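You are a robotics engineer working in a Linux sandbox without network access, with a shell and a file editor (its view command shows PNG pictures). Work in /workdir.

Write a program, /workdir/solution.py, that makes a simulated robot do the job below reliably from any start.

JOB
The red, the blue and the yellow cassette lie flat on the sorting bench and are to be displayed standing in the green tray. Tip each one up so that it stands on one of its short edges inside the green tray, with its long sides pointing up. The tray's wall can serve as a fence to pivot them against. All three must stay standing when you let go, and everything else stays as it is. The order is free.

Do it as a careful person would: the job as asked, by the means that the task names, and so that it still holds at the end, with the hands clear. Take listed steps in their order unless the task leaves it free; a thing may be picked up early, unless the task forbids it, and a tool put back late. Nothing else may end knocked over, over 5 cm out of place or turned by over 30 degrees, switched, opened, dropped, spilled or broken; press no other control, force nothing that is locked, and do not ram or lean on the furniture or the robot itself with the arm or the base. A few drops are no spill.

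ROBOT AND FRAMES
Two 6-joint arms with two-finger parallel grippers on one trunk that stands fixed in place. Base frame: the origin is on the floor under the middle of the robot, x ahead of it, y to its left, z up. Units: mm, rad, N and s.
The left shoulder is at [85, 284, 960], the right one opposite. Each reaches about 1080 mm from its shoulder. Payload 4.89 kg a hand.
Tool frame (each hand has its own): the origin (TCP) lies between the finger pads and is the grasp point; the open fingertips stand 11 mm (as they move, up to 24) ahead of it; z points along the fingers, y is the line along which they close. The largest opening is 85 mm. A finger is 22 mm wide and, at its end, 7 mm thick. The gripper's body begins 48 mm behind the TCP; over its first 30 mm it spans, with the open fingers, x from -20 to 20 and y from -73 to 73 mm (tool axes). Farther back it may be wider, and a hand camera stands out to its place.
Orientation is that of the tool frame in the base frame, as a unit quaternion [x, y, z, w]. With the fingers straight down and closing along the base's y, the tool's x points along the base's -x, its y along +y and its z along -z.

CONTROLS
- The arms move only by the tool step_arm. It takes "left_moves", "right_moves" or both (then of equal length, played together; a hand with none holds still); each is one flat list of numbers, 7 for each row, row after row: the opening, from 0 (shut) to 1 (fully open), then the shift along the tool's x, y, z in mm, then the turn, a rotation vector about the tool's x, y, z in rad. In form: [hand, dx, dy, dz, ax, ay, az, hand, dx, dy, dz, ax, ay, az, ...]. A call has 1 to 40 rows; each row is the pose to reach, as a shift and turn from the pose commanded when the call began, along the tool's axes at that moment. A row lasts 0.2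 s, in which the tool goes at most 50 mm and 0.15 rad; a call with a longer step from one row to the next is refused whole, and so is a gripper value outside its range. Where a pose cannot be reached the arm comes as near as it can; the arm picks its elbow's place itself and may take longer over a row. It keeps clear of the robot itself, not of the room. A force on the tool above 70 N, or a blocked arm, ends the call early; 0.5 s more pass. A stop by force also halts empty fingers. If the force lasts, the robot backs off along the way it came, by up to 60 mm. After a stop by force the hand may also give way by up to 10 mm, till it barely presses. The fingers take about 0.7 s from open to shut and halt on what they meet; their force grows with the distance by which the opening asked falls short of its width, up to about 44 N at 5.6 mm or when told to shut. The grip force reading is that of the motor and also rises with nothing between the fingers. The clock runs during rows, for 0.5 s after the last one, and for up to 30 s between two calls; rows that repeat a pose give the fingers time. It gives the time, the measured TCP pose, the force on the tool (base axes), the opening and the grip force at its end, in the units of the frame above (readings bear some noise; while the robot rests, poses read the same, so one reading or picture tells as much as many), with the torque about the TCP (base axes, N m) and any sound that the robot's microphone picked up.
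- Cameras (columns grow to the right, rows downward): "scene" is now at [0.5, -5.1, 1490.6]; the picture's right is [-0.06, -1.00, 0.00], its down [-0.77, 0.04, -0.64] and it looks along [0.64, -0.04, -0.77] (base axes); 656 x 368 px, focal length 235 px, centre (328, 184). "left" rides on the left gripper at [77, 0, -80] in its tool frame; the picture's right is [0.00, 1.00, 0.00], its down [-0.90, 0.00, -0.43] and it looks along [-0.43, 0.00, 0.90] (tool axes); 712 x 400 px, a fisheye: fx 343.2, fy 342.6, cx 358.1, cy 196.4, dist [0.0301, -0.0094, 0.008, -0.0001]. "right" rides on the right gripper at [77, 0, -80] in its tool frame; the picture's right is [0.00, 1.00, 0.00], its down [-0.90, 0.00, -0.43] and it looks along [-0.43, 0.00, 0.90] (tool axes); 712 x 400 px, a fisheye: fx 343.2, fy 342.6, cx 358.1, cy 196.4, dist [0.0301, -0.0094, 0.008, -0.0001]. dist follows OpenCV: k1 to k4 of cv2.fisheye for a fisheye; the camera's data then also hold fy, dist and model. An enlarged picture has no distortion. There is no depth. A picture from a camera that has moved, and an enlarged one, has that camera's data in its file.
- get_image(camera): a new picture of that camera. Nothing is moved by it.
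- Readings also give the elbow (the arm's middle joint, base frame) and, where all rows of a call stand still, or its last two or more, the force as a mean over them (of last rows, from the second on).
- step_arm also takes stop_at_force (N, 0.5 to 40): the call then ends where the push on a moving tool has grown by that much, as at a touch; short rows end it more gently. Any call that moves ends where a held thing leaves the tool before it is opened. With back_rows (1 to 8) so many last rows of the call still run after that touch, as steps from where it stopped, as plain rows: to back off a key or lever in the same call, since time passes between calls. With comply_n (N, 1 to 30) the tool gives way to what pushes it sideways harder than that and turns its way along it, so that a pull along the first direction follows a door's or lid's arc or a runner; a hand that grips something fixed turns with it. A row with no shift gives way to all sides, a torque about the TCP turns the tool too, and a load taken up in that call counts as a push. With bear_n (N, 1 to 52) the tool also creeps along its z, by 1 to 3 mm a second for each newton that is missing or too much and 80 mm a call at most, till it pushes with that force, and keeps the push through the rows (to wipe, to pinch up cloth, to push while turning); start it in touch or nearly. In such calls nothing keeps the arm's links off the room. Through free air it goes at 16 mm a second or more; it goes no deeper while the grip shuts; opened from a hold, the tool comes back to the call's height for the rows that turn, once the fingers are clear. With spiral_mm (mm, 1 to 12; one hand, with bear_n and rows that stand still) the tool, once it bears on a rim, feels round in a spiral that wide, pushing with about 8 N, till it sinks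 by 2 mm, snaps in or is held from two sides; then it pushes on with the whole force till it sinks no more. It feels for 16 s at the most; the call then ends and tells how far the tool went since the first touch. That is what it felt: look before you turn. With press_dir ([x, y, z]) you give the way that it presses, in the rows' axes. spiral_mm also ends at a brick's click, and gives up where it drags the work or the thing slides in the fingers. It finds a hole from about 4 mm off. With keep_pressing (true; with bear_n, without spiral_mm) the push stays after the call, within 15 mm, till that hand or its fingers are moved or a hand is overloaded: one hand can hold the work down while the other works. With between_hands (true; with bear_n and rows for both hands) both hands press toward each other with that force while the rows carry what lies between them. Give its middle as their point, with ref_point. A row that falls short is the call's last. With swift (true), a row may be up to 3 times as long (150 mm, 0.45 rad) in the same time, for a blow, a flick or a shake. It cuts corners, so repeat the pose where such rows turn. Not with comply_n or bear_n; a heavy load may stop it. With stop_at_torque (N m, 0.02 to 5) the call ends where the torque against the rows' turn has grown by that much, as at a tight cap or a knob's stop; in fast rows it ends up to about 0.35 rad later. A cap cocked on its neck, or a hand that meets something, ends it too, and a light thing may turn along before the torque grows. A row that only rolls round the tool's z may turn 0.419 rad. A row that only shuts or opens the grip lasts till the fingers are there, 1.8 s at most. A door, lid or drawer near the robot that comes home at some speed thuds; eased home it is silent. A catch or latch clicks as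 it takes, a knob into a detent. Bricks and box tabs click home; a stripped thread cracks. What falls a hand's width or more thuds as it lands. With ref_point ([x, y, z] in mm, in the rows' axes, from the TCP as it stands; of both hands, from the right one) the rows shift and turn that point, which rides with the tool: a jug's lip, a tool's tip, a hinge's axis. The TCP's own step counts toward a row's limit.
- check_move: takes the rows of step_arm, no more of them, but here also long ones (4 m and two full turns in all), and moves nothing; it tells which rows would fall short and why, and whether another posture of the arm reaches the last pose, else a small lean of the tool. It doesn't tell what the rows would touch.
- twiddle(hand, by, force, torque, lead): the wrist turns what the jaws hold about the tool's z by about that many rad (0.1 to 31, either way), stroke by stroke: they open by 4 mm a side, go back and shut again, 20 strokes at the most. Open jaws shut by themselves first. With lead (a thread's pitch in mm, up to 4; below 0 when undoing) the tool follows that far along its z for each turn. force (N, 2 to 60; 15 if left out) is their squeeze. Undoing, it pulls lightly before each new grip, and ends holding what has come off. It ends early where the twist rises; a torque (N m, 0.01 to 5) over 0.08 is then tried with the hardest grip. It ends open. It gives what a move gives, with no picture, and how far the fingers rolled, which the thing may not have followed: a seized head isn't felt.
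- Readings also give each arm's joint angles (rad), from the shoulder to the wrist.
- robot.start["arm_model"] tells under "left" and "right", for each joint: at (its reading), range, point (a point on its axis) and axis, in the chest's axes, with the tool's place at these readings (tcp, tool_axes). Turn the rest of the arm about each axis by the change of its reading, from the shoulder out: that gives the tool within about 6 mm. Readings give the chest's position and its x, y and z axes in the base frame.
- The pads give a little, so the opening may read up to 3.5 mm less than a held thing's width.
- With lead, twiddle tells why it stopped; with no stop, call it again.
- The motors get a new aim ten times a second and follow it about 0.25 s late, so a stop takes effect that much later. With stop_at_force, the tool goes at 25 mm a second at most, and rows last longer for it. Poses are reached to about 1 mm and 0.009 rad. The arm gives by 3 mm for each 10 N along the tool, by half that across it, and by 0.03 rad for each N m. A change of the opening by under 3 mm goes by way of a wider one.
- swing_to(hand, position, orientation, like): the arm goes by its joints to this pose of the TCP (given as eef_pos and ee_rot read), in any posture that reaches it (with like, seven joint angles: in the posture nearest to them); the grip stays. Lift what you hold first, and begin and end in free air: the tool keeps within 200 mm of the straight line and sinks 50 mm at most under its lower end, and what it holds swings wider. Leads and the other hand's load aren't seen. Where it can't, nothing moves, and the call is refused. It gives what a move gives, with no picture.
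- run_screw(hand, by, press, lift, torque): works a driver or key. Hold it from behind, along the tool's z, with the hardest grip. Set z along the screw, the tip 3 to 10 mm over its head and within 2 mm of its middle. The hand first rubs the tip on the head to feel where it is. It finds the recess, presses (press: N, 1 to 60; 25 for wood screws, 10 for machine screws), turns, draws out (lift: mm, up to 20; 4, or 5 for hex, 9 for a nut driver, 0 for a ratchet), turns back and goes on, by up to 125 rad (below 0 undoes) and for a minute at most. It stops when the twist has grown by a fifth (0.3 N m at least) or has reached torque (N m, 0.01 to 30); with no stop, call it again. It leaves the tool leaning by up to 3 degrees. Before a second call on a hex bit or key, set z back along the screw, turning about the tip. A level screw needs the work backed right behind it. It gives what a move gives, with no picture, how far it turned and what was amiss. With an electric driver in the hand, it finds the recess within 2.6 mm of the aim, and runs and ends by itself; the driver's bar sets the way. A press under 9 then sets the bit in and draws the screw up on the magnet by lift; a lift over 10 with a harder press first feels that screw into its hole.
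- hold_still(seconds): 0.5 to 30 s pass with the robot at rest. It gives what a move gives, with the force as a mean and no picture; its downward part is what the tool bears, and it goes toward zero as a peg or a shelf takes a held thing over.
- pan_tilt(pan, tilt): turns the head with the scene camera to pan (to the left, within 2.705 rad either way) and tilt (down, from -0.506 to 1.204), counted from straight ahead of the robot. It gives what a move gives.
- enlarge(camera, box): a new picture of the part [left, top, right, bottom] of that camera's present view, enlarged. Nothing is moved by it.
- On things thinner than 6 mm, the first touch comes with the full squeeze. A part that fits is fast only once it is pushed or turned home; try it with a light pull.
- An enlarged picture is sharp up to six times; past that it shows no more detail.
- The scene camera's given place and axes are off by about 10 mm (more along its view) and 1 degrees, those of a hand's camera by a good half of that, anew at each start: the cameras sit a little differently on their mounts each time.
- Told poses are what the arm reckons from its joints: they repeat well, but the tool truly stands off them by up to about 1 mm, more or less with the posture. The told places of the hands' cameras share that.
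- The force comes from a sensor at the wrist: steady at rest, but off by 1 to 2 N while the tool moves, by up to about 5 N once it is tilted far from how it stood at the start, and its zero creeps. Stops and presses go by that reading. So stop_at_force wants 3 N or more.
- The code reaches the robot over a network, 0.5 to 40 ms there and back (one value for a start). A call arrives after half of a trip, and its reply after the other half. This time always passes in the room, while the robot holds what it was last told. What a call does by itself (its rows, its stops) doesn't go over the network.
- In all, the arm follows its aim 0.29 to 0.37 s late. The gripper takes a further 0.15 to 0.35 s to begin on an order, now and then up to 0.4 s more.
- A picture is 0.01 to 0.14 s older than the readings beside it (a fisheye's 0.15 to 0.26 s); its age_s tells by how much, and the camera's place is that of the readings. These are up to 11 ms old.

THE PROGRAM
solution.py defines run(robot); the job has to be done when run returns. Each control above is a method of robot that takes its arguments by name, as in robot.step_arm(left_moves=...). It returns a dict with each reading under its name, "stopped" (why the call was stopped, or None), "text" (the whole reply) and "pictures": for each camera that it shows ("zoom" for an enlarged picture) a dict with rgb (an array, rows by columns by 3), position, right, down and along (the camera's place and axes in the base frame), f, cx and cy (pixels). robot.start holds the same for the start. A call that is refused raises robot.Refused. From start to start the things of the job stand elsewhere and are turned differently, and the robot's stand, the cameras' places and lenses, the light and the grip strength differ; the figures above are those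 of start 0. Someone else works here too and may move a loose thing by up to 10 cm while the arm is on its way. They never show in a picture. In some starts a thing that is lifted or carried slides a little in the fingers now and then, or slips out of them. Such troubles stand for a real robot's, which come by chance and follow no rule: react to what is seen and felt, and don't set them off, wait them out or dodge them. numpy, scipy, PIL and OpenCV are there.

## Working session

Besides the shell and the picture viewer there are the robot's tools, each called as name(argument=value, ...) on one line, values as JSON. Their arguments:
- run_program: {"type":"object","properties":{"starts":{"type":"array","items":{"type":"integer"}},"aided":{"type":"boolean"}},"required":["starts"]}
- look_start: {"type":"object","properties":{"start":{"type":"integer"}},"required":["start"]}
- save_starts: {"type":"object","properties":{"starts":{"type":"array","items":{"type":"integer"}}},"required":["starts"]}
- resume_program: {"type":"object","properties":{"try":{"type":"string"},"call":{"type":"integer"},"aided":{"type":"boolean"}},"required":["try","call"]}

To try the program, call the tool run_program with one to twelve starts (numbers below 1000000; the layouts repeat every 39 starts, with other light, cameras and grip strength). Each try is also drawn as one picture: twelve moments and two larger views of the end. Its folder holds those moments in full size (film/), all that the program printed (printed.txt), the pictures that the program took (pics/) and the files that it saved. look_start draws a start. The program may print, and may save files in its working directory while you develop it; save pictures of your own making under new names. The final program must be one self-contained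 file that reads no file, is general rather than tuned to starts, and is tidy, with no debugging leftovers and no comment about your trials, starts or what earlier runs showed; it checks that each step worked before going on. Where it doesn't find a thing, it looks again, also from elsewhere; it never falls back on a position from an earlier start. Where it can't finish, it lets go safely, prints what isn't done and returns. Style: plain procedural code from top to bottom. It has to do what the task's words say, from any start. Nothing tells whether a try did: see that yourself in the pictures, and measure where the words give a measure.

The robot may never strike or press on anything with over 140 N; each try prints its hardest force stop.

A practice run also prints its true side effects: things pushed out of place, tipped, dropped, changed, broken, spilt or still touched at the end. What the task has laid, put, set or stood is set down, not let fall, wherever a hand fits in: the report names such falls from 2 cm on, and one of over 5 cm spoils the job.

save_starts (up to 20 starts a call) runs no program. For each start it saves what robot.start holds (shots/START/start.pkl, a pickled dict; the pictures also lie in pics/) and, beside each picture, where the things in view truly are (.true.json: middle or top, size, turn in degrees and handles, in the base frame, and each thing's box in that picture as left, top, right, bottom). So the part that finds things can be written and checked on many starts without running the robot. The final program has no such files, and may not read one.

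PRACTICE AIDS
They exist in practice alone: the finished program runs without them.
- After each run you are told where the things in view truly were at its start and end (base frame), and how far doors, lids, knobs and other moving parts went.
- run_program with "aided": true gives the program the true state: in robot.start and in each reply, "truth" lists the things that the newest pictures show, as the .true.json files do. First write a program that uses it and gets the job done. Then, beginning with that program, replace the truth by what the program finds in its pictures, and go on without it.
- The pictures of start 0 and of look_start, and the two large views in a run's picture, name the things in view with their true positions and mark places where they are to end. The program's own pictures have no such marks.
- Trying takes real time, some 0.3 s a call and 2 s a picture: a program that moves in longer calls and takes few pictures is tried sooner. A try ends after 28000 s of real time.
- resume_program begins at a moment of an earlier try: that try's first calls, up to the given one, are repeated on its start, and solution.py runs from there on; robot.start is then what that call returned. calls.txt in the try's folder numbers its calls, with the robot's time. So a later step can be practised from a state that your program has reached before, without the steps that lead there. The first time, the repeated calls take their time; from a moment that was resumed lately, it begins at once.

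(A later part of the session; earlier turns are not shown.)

```bash
cd /workdir && ls && cat b.sh && wc -l src/*.py && cat src/p1.py
```

```text
b.sh
e1.py
e2.py
e3.py
e4.py
ed.py
fr.py
kin.py
lg.py
mont.py
mot.py
pics
runs
sh.py
shots
sl.py
solution.py
src
src_old1
src_old2
st1.py
start0
sv.py
t1.py
t10.py
t11.py
t12.py
t13.py
t14.py
t15.py
t16.py
t17.py
t18.py
t19.py
t2.py
t20.py
t21.py
t22.py
t23.py
t24.py
t25.py
t26.py
t27.py
t28.py
t29.py
t3.py
t30.py
t31.py
t32.py
t33.py
t34.py
t4.py
t5.py
t6.py
t7.py
t7b.py
t8.py
t9.py
tbl.py
v
vis.py
x1.py
x2.py
x3.py
x4.py
x5.py
x6.py
x7.py
cat src/p1.py src/p2.py src/p3.py src/p4.py > solution.py
[ "$1" = dev ] && cat src/dev.py >> solution.py
python3 -c "import ast;ast.parse(open('solution.py').read())" && wc -l solution.py
  110 src/dev.py
   98 src/p1.py
  431 src/p2.py
  444 src/p3.py
  472 src/p4.py
 1555 total
"""Stand the three cassettes on a short edge in the green tray.

The hand cameras survey the bench for the cassettes, the tray and the height of everything else.
A cassette is gripped across its width, near one end, with a leaning hand, turned upright and set
down in the tray. One that lies out of reach or hemmed in is first slid to a better place under
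the fingertips. Units: mm, rad, N. Poses are 4 x 4 matrices in the base frame.
"""
import itertools
import re
from types import SimpleNamespace

import cv2
import numpy as np
from scipy import fft, ndimage, optimize
from scipy.sparse import csgraph, csr_matrix
from scipy.spatial.transform import Rotation, Slerp

BENCH = 800.0
TRAY_FLOOR = BENCH + 4
TRAY = np.array([113.4, 103.4, 25.0])      # half sizes at the rim
CASSETTE = np.array([50.0, 32.0, 6.0])     # half sizes; z points out of the label
COLOURS = ("red", "yellow", "blue")
SIDE = {"left": 1, "right": -1}
OPEN = 85.0
CAMERA = np.array([77.0, 0.0, -80.0])      # in the tool frame
OVER_RIM = 70.0                            # a cassette comes in this high over the tray's floor
MOST_STEPS, MOST_SURVEYS = 18, 10          # a cassette is given up after so many
UP = np.array([0.0, 0.0, 1.0])
GRID_ORIGIN, GRID_CELL, GRID_SHAPE = np.array([380.0, -800.0, BENCH]), 4.0, (240, 400, 72)


# ---------------------------------------------------------------- geometry

def frame(position=(0, 0, 0), turn=(0, 0, 0)):
    """Pose from a position and a rotation vector or matrix."""
    pose = np.eye(4)
    turn = np.asarray(turn, float)
    pose[:3, :3] = turn if turn.ndim == 2 else cv2.Rodrigues(turn)[0]
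    pose[:3, 3] = position
    return pose


def inverse(pose):
    return np.linalg.inv(pose)


def apply(pose, points):
    return np.asarray(points, float) @ pose[:3, :3].T + pose[:3, 3]


def shifted(pose, by):
    return frame(by) @ pose


def yaw_of(pose):
    return np.arctan2(pose[1, 0], pose[0, 0])


def turn_between(a, b):
    """Rotation vector from pose a to pose b, in a's axes."""
    return Rotation.from_matrix(a[:3, :3].T @ b[:3, :3]).as_rotvec()


def gap_between(a, b):
    """Distance and angle between two poses."""
    return np.linalg.norm(a[:3, 3] - b[:3, 3]), np.linalg.norm(turn_between(a, b))


def differ(a, b, length, angle):
    return np.any(np.greater(gap_between(a, b), (length, angle)))


def is_near(pose, others, reach):
    """How many of the other poses lie within reach."""
    return sum(np.linalg.norm(other[:3, 3] - pose[:3, 3]) < reach for other in others)


def hand_pose(position, yaw, lean):
    """Fingers down, the camera's side toward yaw and lifted by lean."""
    return frame(position, UP * yaw) @ frame(turn=(0, -lean, 0)) @ frame(turn=(np.pi, 0, 0))


def fingertip(opening):
    """How far the fingertips stand ahead of the TCP."""
    return np.sqrt(57.5 ** 2 - (37 - (OPEN - opening) / 2) ** 2) - 33


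def gripper_balls(opening):
    """The hand as balls (x, y, z, radius) in the tool frame; the first 16 are the finger pads."""
    tip, half = fingertip(opening), opening / 2
    balls = [(x, s * (half + 3.5), tip - z, 6) for z in (6, 15, 24, 33) for x in (-5, 5) for s in (-1, 1)]
    for s in (-1, 1):
        balls += [(0, s * (half + 14), tip - 47, 17), (0, s * (half / 2 + 35), -58, 18),
                  (0, s * 55, -76, 19), (0, s * 20, -68, 24)]
    balls += [(82, -6, -94, 20), (82, 6, -94, 20), (55, 0, -110, 12), (-43, 0, -95, 23)]
    balls += [(0, 0, z, 39) for z in (-118, -145, -175, -205)] + [(0, 0, -242, 44), (0, 0, -270, 42)]
    return np.array(balls, float)
```

```bash
cd /workdir && cat src/p2.py
```

```text
# ---------------------------------------------------------------- pictures

def make_view(picture, hand, tool, opening, mount):
    """A hand camera's picture with its channels and a mask of what the fingers leave free."""
    told = frame(picture["position"], np.column_stack([picture[k] for k in ("right", "down", "along")]))
    rgb = np.ascontiguousarray(picture["rgb"])
    soft = cv2.GaussianBlur(rgb.astype(np.float32), (0, 0), 0.7)
    green = (soft[..., 1] - np.maximum(soft[..., 0], soft[..., 2])) / (soft.max(-1) + 25)
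    view = dict(picture, rgb=rgb, hand=hand, tool=tool, told=told, pose=told @ mount, screens=[],
                channels=np.dstack([soft.max(-1), soft.min(-1), 20 + 900 * np.clip(green, 0, 0.2)]))
    free = np.zeros(rgb.shape[:2], np.uint8)
    free[3:-3, 3:-3] = 1
    rows, columns = np.indices(free.shape)
    free[np.hypot(columns - view["cx"], rows - view["cy"]) > 1.1 * view["f"]] = 0
    balls = gripper_balls(opening)[:24]
    centres = apply(tool, balls[:, :3])
    reach = np.linalg.norm(centres - view["pose"][:3, 3], axis=1)
    for (u, v), radius in zip(project(view, centres), view["f"] * (balls[:, 3] + 6) / reach):
        cv2.circle(free, (int(u), int(v)), int(radius), 0, -1)
    view["free"] = free
    return view


def project(view, points, camera=None):
    """Pixel of each point in a fisheye view, whose camera may be given another pose."""
    camera = view["pose"] if camera is None else camera
    x, y, z = np.moveaxis((points - camera[:3, 3]) @ camera[:3, :3], -1, 0)
    r = np.hypot(x, y) + 1e-9
    t = np.arctan2(r, z)
    k = view["dist"]
    scale = t * (1 + t ** 2 * (k[0] + t ** 2 * (k[1] + t ** 2 * (k[2] + t ** 2 * k[3])))) / r
    return np.stack([view["cx"] + view["f"] * x * scale, view["cy"] + view["fy"] * y * scale], -1) - 0.5


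def sample(image, pixels):
    grid = pixels.astype(np.float32).reshape(-1, pixels.shape[-2], 2)
    values = cv2.remap(image, grid, None, cv2.INTER_LINEAR)
    return values.reshape(pixels.shape[:-1] + image.shape[2:])


def screened(view, points):
    """Which points lie behind the view's screens, which are boxes (pose, half sizes)."""
    hidden = np.zeros(len(points), bool)
    for pose, half in view["screens"]:
        eye, local = apply(inverse(pose), view["pose"][:3, 3]), apply(inverse(pose), points)
        shares = np.sort([(side * half - eye) / (local - eye + 1e-9) for side in (-1, 1)], axis=0)
        enter, leave = shares[0].max(1), shares[1].min(1)
        hidden |= (0 < enter) & (enter < leave) & (leave < 1)
    return hidden


# ---------------------------------------------------------------- edge models
# A model has a row (x, y, z, nx, ny, channel) for each edge point; n points to the darker side.
# Channels: 0 brightest colour, 1 whiteness, 2 greenness.

def rectangle_edges(half_x, low, high, step, channel):
    rows = []
    for x in np.linspace(-half_x, half_x, int(2 * half_x / step) + 2)[1:-1]:
        rows += [(x, low, 0, 0, -1, channel), (x, high, 0, 0, 1, channel)]
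    for y in np.linspace(low, high, int((high - low) / step) + 2)[1:-1]:
        rows += [(-half_x, y, 0, -1, 0, channel), (half_x, y, 0, 1, 0, channel)]
    return np.array(rows, float)


def label_edges():
    """Coloured label, white title strip, black window and its two white hubs."""
    rows = [*rectangle_edges(45.4, -14.5, 27.5, 4, 0), *rectangle_edges(42.6, 14.0, 25.7, 4, 1)]
    for x in np.linspace(-14, 14, 9):
        rows += [(x, -7.0, 0, 0, 1, 0), (x, 8.7, 0, 0, -1, 0)]
    for angle in np.arange(0.5, 12) * np.pi / 6:
        c, s = np.cos(angle), np.sin(angle)
        rows += [(x + 5.9 * c, 0.9 + 5.9 * s, 0, c, s, 1) for x in (-21.6, 21.6)]
        rows.append((22.4 * np.sign(c) + 7.9 * c, 0.9 + 7.9 * s, 0, -c, -s, 0))
    return np.array(rows) + (0, 0, CASSETTE[2], 0, 0, 0)


LABEL = label_edges()
SHELL = rectangle_edges(CASSETTE[0] - 0.4, 0.3 - CASSETTE[1], CASSETTE[1] - 0.3, 3, 0) * (1, 1, 1, -1, -1, 1)
RIM = rectangle_edges(TRAY[0], -TRAY[1], TRAY[1], 10, 2) + (0, 0, TRAY[2], 0, 0, 0)


def edges_of(kind, pose, view):
    """The edges that a view can show of the "tray", or of a cassette's "label" or "shell"."""
    eye = apply(inverse(pose), view["pose"][:3, 3])
    if kind == "tray":
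        return RIM[((eye[:2] - RIM[:, :2]) * RIM[:, 3:5]).sum(1) < 0]
    if kind == "label":
        return LABEL
    side_shows = ((eye[:2] - SHELL[:, :2]) * SHELL[:, 3:5]).sum(1) < 0
    return SHELL + np.outer(np.where(side_shows, -1, 1) * np.sign(eye[2]), (0, 0, CASSETTE[2] - 1, 0, 0, 0))


def seek_edges(view, pose, edges, reach):
    """Search across each model edge, up to reach pixels either way, for a step from light to dark."""
    across = np.column_stack([edges[:, 3:5], np.zeros(len(edges))])
    at = project(view, apply(pose, edges[:, :3]))
    tangent = project(view, apply(pose, edges[:, :3] + np.cross(UP, across))) - at
    normal = tangent[:, ::-1] * (1, -1) / (np.linalg.norm(tangent, axis=1, keepdims=True) + 1e-9)
    normal *= np.sign(((project(view, apply(pose, edges[:, :3] + across)) - at) * normal).sum(1))[:, None]
    steps = np.arange(-reach - 1.5, reach + 1.6, 0.5)
    line = at[:, None] + steps[:, None] * normal[:, None]
    index = np.arange(len(edges))
    profile = sample(view["channels"], line)[index, :, edges[:, 5].astype(int)]
    fall = profile[:, :-4] - profile[:, 4:]
    best = 1 + np.argmax((fall * np.exp(-0.5 * (steps[2:-2] / reach) ** 2))[:, 1:-1], axis=1)
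    before, peak, after = fall[index, best - 1], fall[index, best], fall[index, best + 1]
    offset = steps[best + 2] + 0.25 * np.clip((after - before) / np.maximum(2 * peak - before - after, 1e-6), -1, 1)
    shown = (sample(view["free"], line).min(1) > 0) & ~screened(view, apply(pose, edges[:, :3]))
    found = shown & (peak > 5 + 0.06 * profile[index, best]) & (peak >= np.maximum(before, after))
    return at + offset[:, None] * normal, normal, offset, shown, found


def support(view, kind, pose):
    """Share of the model in view, and the share of that which lies on edges in the picture."""
    _, _, offset, shown, found = seek_edges(view, pose, edges_of(kind, pose, view), 3)
    return shown.mean(), (found & (abs(offset) < (2.5 if kind == "tray" else 1.3))).sum() / max(shown.sum(), 1)


def fit_edges(sightings, spread, reaches):
    """Fit numbers x, each expected within its spread of zero, so that the models lie on the edges.

    sightings(x) lists (view, kind of model, its pose).
    """
    spread = np.asarray(spread, float)
    x = np.zeros(len(spread))
    for reach in reaches:
        matches = []
        for view, kind, pose in sightings(x):
            edges = edges_of(kind, pose, view)
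            pixel, normal, _, _, found = seek_edges(view, pose, edges, reach)
            matches.append((edges[found, :3], pixel[found], normal[found]))

        def misfit(numbers):
            return np.concatenate([((project(view, apply(pose, points)) - pixel) * normal).sum(1)
                                   for (view, _, pose), (points, pixel, normal) in zip(sightings(numbers), matches)])

        error = misfit(x)
        slope = np.column_stack([(misfit(x + step) - error) * 1e3 for step in np.diag(spread * 1e-3)])
        change = np.zeros(len(x))
        for scale in np.geomspace(reach, max(0.2 * reach, 0.6), 5):
            weighted = slope.T / (1 + ((error + slope @ change) / scale) ** 2) ** 2
            change = -np.linalg.solve(weighted @ slope + np.eye(len(x)), weighted @ error + x / spread)
        x = x + change * spread
    return x


def slid(pose, x):
    """The pose moved over a level surface by x = (dx, dy, turn about its middle)."""
    return frame(pose[:3, 3] + (x[0], x[1], 0), UP * x[2]) @ frame(turn=pose[:3, :3])


def fit_tray(views, pose, reaches):
    """The tray's pose on the bench, and the share of its rim that shows there. The rim may seem a little off in height."""
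    def sightings(x):
        return [(view, "tray", shifted(slid(pose, x), x[3] * UP)) for view in views]

    x = fit_edges(sightings, (10, 10, 0.2, 3), reaches)
    return slid(pose, x), np.mean([support(*sighting)[1] for sighting in sightings(x)])


def fit_free(sightings, pose, spread, reaches):
    """A cassette's pose, in all six freedoms, from pairs (view, kind); spread is for shifts and turns in its axes."""
    x = fit_edges(lambda x: [(*sighting, pose @ frame(x[:3], x[3:])) for sighting in sightings], spread, reaches)
    return pose @ frame(x[:3], x[3:])


# ---------------------------------------------------------------- finding things

def lying(x, y, yaw, level):
    return frame((x, y, level + CASSETTE[2]), UP * yaw)


def match_plane(view, edges, plane, count, size=288):
    """The best poses of an edge model that lies in a plane, judged by the directions of gradients."""
    cell = 2.5
    x, y = np.meshgrid(*[(np.arange(size) - size / 2) * cell] * 2, indexing="ij")
    pixels = project(view, apply(plane, np.dstack([x, y, np.full_like(x, edges[0, 2])])))
    free = cv2.erode(sample(view["free"], pixels), np.ones((3, 3)))
    flat = cv2.GaussianBlur(sample(view["channels"], pixels), (0, 0), 0.7)
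    spectra = []
    for channel in (0, 1):
        gx, gy = np.gradient(flat[..., channel])
        field = -(gx + 1j * gy) * free / (np.hypot(gx, gy) + 2 + 0.04 * flat[..., channel])
        spectra.append(fft.fft2(field.astype(np.complex64)))
    turns = np.radians(np.arange(0, 360, 5))
    scores = []
    for turn in turns:
        cells = (edges[:, 0] + 1j * edges[:, 1]) * np.exp(1j * turn) / cell
        normals = (edges[:, 3] + 1j * edges[:, 4]) * np.exp(1j * turn)
        model = np.zeros((2, size, size), np.complex64)
        np.add.at(model, (edges[:, 5].astype(int), np.rint(cells.real).astype(int), np.rint(cells.imag).astype(int)),
                  normals / len(edges))
        scores.append(fft.ifft2((np.array(spectra) * fft.fft2(model).conj()).sum(0)).real)
    best, which = np.max(scores, 0), np.argmax(scores, 0)
    peaks = np.argwhere(best == ndimage.maximum_filter(best, 17))
    peaks = sorted(map(tuple, peaks), key=lambda p: -best[p])[:count]
    return [plane @ frame((x[p], y[p], 0), UP * turns[which[p]]) for p in peaks if best[p] > 0.25]


def label_colour(view, pose):
    """Name of the label's colour, measured against its white strip."""
    along = np.linspace(-40, 40, 21)
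    paint, white = (sample(view["rgb"], project(view, apply(pose, [(x, y, CASSETTE[2]) for x in along]))) + 1.0
                    for y in (-11, 24))
    paint = np.log(paint / np.percentile(white, 70, axis=0))
    paint = (paint - paint.mean(1, keepdims=True)).mean(0)
    hues = np.array([(0.82, -0.41, -0.41), (0.45, 0.36, -0.81), (-0.7, 0.0, 0.7)])
    return COLOURS[np.argmax(hues @ paint)]


def find_lying(views, kind):
    """Lying cassettes, by "label" or by "shell", each as the list of its sightings (view, pose), surest first."""
    edges, least = (LABEL, 0.55) if kind == "label" else (SHELL + (0, 0, CASSETTE[2], 0, 0, 0), 0.7)
    groups = []
    for view in views:
        eye, along = view["pose"][:3, 3], view["pose"][:3, 2]
        middle = eye + along * (eye[2] - BENCH) / max(-along[2], 0.5)
        for pose in match_plane(view, edges, lying(middle[0], middle[1], 0, BENCH), 4):
            pose = fit_free([(view, kind)], pose, (5, 5, 6, 0.02, 0.02, 0.1), (4, 4, 3, 2, 2))
            shown, share = support(view, kind, pose)
            if shown > 0.7 and share > least:
                group = next((g for g in groups if gap_between(g[-1][1], pose)[0] < 30), None)
                if group is None:
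                    groups.append(group := [])
                group.append((view, pose))
    return sorted(groups, key=len, reverse=True)


def darkening(views, points):
    """At each point of a block, the direction in which the views turn darker, summed over the views."""
    field = np.zeros(points.shape, np.float32)
    for view in views:
        pixels = np.array([project(view, layer) for layer in points], np.float32)
        bright = sample(cv2.GaussianBlur(view["channels"][..., 0], (0, 0), 1.2), pixels)
        slope = np.stack(np.gradient(bright)[::-1], -1)
        weight = sample(cv2.erode(view["free"], np.ones((7, 7))), pixels)
        field -= slope * (weight / (np.linalg.norm(slope, axis=-1) + 3 + 0.06 * bright))[..., None]
    return field


def resting_turns():
    """Orientations of a cassette, from label up to on edge, in steps of about 12 degrees."""
    for tilt in np.radians(np.arange(0, 91, 15)):
        for heading in np.linspace(0, 2 * np.pi, int(36 * np.sin(tilt)) or 1, endpoint=False):
            for spin in np.radians(np.arange(0, 360, 90 if tilt > 1.5 else 15)):
                yield Rotation.from_euler("ZYZ", (heading, tilt, spin)).as_matrix(), spin < 3.1


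def match_block(views, near):
    """Poses round a point in which a cassette might lie, lean or stand, by "label" and by "shell"; the likeliest first."""
    cell, size, border = 3.0, 120, 21
    origin = np.array([*(near - cell * (size / 2 + border)), BENCH])
    points = origin + cell * np.moveaxis(np.indices((42, size + 2 * border, size + 2 * border))[::-1], 0, -1)
    ways = np.array([way / np.linalg.norm(way) for way in itertools.product((-1, 0, 1), repeat=3) if way > (0, 0, 0)])
    fields = np.tensordot(ways.astype(np.float32), darkening(views, points), (1, 3))
    models = dict(label=LABEL[LABEL[:, 5] == 0][::2], shell=np.array(
        [(x, y, side * (CASSETTE[2] - 1), nx, ny, -side) for side in (-1, 1) for x, y, _, nx, ny, _ in SHELL[::3]]))
    guesses = dict(label=[], shell=[])
    for turn, first_half in resting_turns():
        pose = frame((cell * border, cell * border, 2 + abs(turn[2]) @ CASSETTE), turn)
        for kind in ("label", "shell")[:1 + first_half]:
            score = np.zeros((size, size), np.float32)
            cells = np.rint(apply(pose, models[kind][:, :3]) / cell).astype(int)
            shares = models[kind][:, 3:] @ turn.T @ ways.T
            for (x, y, z), way, share in zip(cells, abs(shares).argmax(1), shares):
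                (np.add if share[way] > 0 else np.subtract)(score, fields[way, z, y:y + size, x:x + size], out=score)
            for _ in range(3):
                _, best, _, (x, y) = cv2.minMaxLoc(score)
                guesses[kind].append((best, shifted(pose, origin + (cell * x, cell * y, 0))))
                cv2.circle(score, (x, y), 10, 0, -1)
    return {kind: [pose for _, pose in sorted(guesses[kind], key=lambda guess: -guess[0])] for kind in guesses}


def confirm(views, kind, pose):
    """A guessed pose fitted to all views of it, and how well its "label" or "shell" shows there: 1 and over is sure."""
    sightings = []
    for view in views:
        eye = apply(inverse(pose), view["pose"][:3, 3])
        if np.linalg.norm(eye) < min(560, 4 * abs(eye[2])) and support(view, "shell", pose)[0] > 0.4:
            sightings += [(view, "shell")] + [(view, "label")] * int(kind == "label" and eye[2] > 0)
    count, least = (2, 0.7) if kind == "label" else (3, 0.72)
    judges = [view for view, model in sightings if model == kind]
    if len(judges) < count:
        return pose, 0
    pose = fit_free(sightings, pose, (8, 8, 8, 0.15, 0.15, 0.15), (8, 8, 6, 4, 3, 2))
    rests = -8 < pose[2, 3] - abs(pose[2, :3]) @ CASSETTE - BENCH < 19
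    return pose, rests * np.mean(sorted(support(view, kind, pose)[1] for view in judges)[-count:]) / least


def find_resting(views, near, taken):
    """Poses of cassettes that rest in any way round a point, other than at the taken poses; the surest first."""
    fits = []
    for kind, guesses in match_block(views, near).items():
        tried = []
        for pose in guesses:
            if len(tried) < 16 and not is_near(pose, taken, 25) and is_near(pose, tried, 30) < 3:
                tried.append(pose)
        fits += [confirm(views, kind, pose) for pose in tried]
    return [pose for pose, surety in sorted(fits, key=lambda fit: -fit[1]) if surety >= 1]


def find_tray(views, near=None):
    """The tray's pose, searched round near or else round the largest green patch; None if unsure."""
    if near is None:
        x, y = np.mgrid[350:1300:8.0, -800:800:8.0]
        pixels = [project(v, np.dstack([x, y, np.full_like(x, BENCH + 30)])) for v in views]
        free = [sample(v["free"], p) for v, p in zip(views, pixels)]
        green = sum(f * (sample(v["channels"], p)[..., 2] > 110) for v, p, f in zip(views, pixels, free))
        patch = ndimage.uniform_filter(green / (np.sum(free, 0) + 0.5), 25)
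        peak = np.unravel_index(np.argmax(patch), patch.shape)
        near, span, yaws = frame((x[peak], y[peak], BENCH + TRAY[2])), 48, np.arange(0, 180, 6)
    else:
        span, yaws = 120, np.arange(-36, 37, 6)
    views = [v for v in views if support(v, "tray", near)[0] > 0.2]
    if not views:
        return None
    shifts = np.array(list(itertools.product(np.arange(-span, span + 1, 12.0), repeat=2))) @ np.eye(2, 3)
    guesses = []
    for yaw in np.radians(yaws):
        pose = slid(near, (0, 0, yaw))
        score = 0
        for view in views:
            edges = edges_of("tray", pose, view)[::2]
            for inset, sign in ((-9, 1), (9, -1)):
                points = apply(pose, edges[:, :3] + inset * edges[:, 3:5] @ np.eye(2, 3))
                pixels = project(view, points + shifts[:, None])
                green = sample(view["channels"], pixels)[..., 2] > 80
                score = score + sign * ((green - 0.5) * sample(view["free"], pixels)).sum(1)
        guesses.append((score.max(), shifted(pose, shifts[np.argmax(score)])))
    guess = max(guesses, key=lambda g: g[0])[1]
    pose, share = max((fit_tray(views, slid(guess, (0, 0, turn)), (14, 10, 6, 4, 3)) for turn in (0, np.pi / 2)),
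                      key=lambda fit: fit[1])
    return pose if share > 0.5 else None


def calibrate(groups):
    """How each hand camera sits on its mount, from lying cassettes that were seen from many sides."""
    corners = np.array([(x, y, CASSETTE[2]) for x in (-40, 40) for y in (-14, 26)])
    places = [lying(*group[0][1][:2, 3], yaw_of(group[0][1]), BENCH) for group in groups]
    seen = [[project(view, apply(pose, corners)) for view, pose in group] for group in groups]

    def mounts(x):
        return {hand: frame(5 * x[6 * i:6 * i + 3], 0.007 * x[6 * i + 3:6 * i + 6]) for i, hand in enumerate(SIDE)}

    def misfit(x):
        mount, errors = mounts(x), [x[:12]]
        for i, group in enumerate(groups):
            points = apply(slid(places[i], x[12 + 3 * i:15 + 3 * i]), corners)
            errors += [(project(view, points, view["told"] @ mount[view["hand"]]) - pixels).ravel()
                       for (view, _), pixels in zip(group, seen[i])]
        return np.concatenate(errors)

    return mounts(optimize.least_squares(misfit, np.zeros(12 + 3 * len(groups)), loss="soft_l1", f_scale=1.5).x)


# ---------------------------------------------------------------- heights

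def stereo(first, second):
    """Depths from two views of like height, in a made-up camera that looks straight down."""
    size, focal = 640, 260.0
    eye = first["pose"][:3, 3]
    base = second["pose"][:3, 3] - eye
    length = np.linalg.norm(base)
    right = base / length
    along = (right * right[2] - UP) / np.sqrt(1 - right[2] ** 2)
    camera = frame(eye, np.column_stack([right, np.cross(along, right), along]))
    u, v = np.meshgrid(*[(np.arange(size) - size / 2) / focal] * 2)
    rays = np.dstack([u, v, np.ones_like(u)]) @ camera[:3, :3].T
    least, count = int(focal * length / (eye[2] - BENCH)) - 8, 112
    images, masks = [], []
    for view in (first, second):
        pixels = project(view, view["pose"][:3, 3] + rays)
        images.append(cv2.copyMakeBorder(sample(view["rgb"], pixels), 0, 0, least + count, 0, cv2.BORDER_CONSTANT))
        masks.append(sample(view["free"], pixels) > 0)
    matcher = cv2.StereoSGBM_create(least, count, 5, P1=600, P2=4800, disp12MaxDiff=1, uniquenessRatio=10,
                                    speckleWindowSize=60, speckleRange=1, mode=cv2.STEREO_SGBM_MODE_HH)
    shift = matcher.compute(*images)[:, least + count:] / 16.0
    rows, columns = np.indices(shift.shape)
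    good = (shift >= least) & masks[0] & masks[1][rows, np.maximum(columns - shift, 0).astype(int)]
    good &= masks[1][rows, np.maximum(columns - least - 8, 0)]
    over_bench = (shift - focal * length * rays[..., 2] / (BENCH - eye[2]))[good]
    terms, tilt = np.dstack([u, v, np.ones_like(u)]), np.zeros(3)
    for band in (3, 2, 1, 0.6):
        on_bench = abs(over_bench - terms[good] @ tilt) < band
        tilt = np.linalg.lstsq(terms[good][on_bench], over_bench[on_bench], rcond=None)[0]
    depth = focal * length / np.maximum(shift - terms @ tilt, 1)
    return dict(camera=camera, focal=focal, depth=np.where(good, depth, np.nan).astype(np.float32),
                points=(eye + rays * depth[..., None])[good].astype(np.float32))


def raised_points(pairs):
    """Points above the bench that another pair confirms, and that no more pairs see through than confirm."""
    points = np.vstack([p["points"][p["points"][:, 2] > BENCH + 6] for p in pairs])
    agree, against = np.zeros((2, len(points)))
    for pair in pairs:
        local = apply(inverse(pair["camera"]), points)
        size = len(pair["depth"])
        u, v = np.clip(np.rint(local[:, :2] / local[:, 2:] * pair["focal"] + size / 2), 0, size - 1).astype(int).T
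        beyond = pair["depth"][v, u] - local[:, 2]
        agree += abs(beyond) < 5
        against += beyond > 7
    return points[(agree >= 2) & (agree > against)]


def height_map(points):
    """Top of what stands on each cell of the bench, over the bench."""
    cells = np.rint((points[:, :2] - GRID_ORIGIN[:2]) / GRID_CELL).astype(int)
    inside = np.all((cells >= 0) & (cells < GRID_SHAPE[:2]), axis=1)
    heights, counts = np.zeros((2, *GRID_SHAPE[:2]))
    np.maximum.at(heights, tuple(cells[inside].T), points[inside, 2] - BENCH)
    np.add.at(counts, tuple(cells[inside].T), 1)
    heights[counts < 3] = 0
    return ndimage.rank_filter(heights, -4, size=3)


def bench_map(pairs):
    """How far each cell lies within the bench's edge."""
    points = np.vstack([p["points"][abs(p["points"][:, 2] - BENCH) < 3] for p in pairs])
    edges = [origin + GRID_CELL * (np.arange(n + 1) - 0.5) for origin, n in zip(GRID_ORIGIN, GRID_SHAPE[:2])]
    seen = ndimage.binary_opening(np.histogram2d(points[:, 0], points[:, 1], edges)[0] >= 3, np.ones((7, 7)))
    bench = np.zeros(GRID_SHAPE[:2], np.uint8)
    cv2.fillConvexPoly(bench, cv2.convexHull(np.argwhere(seen)[:, ::-1].astype(np.int32)), 1)
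    return ndimage.distance_transform_edt(bench) * GRID_CELL



def relief(rows):
    """The height map and the bench's map from rows of views."""
    pairs = [stereo(first, second) for row in rows for first, second in zip(row, row[1:])]
    return height_map(raised_points(pairs)), bench_map(pairs)
```

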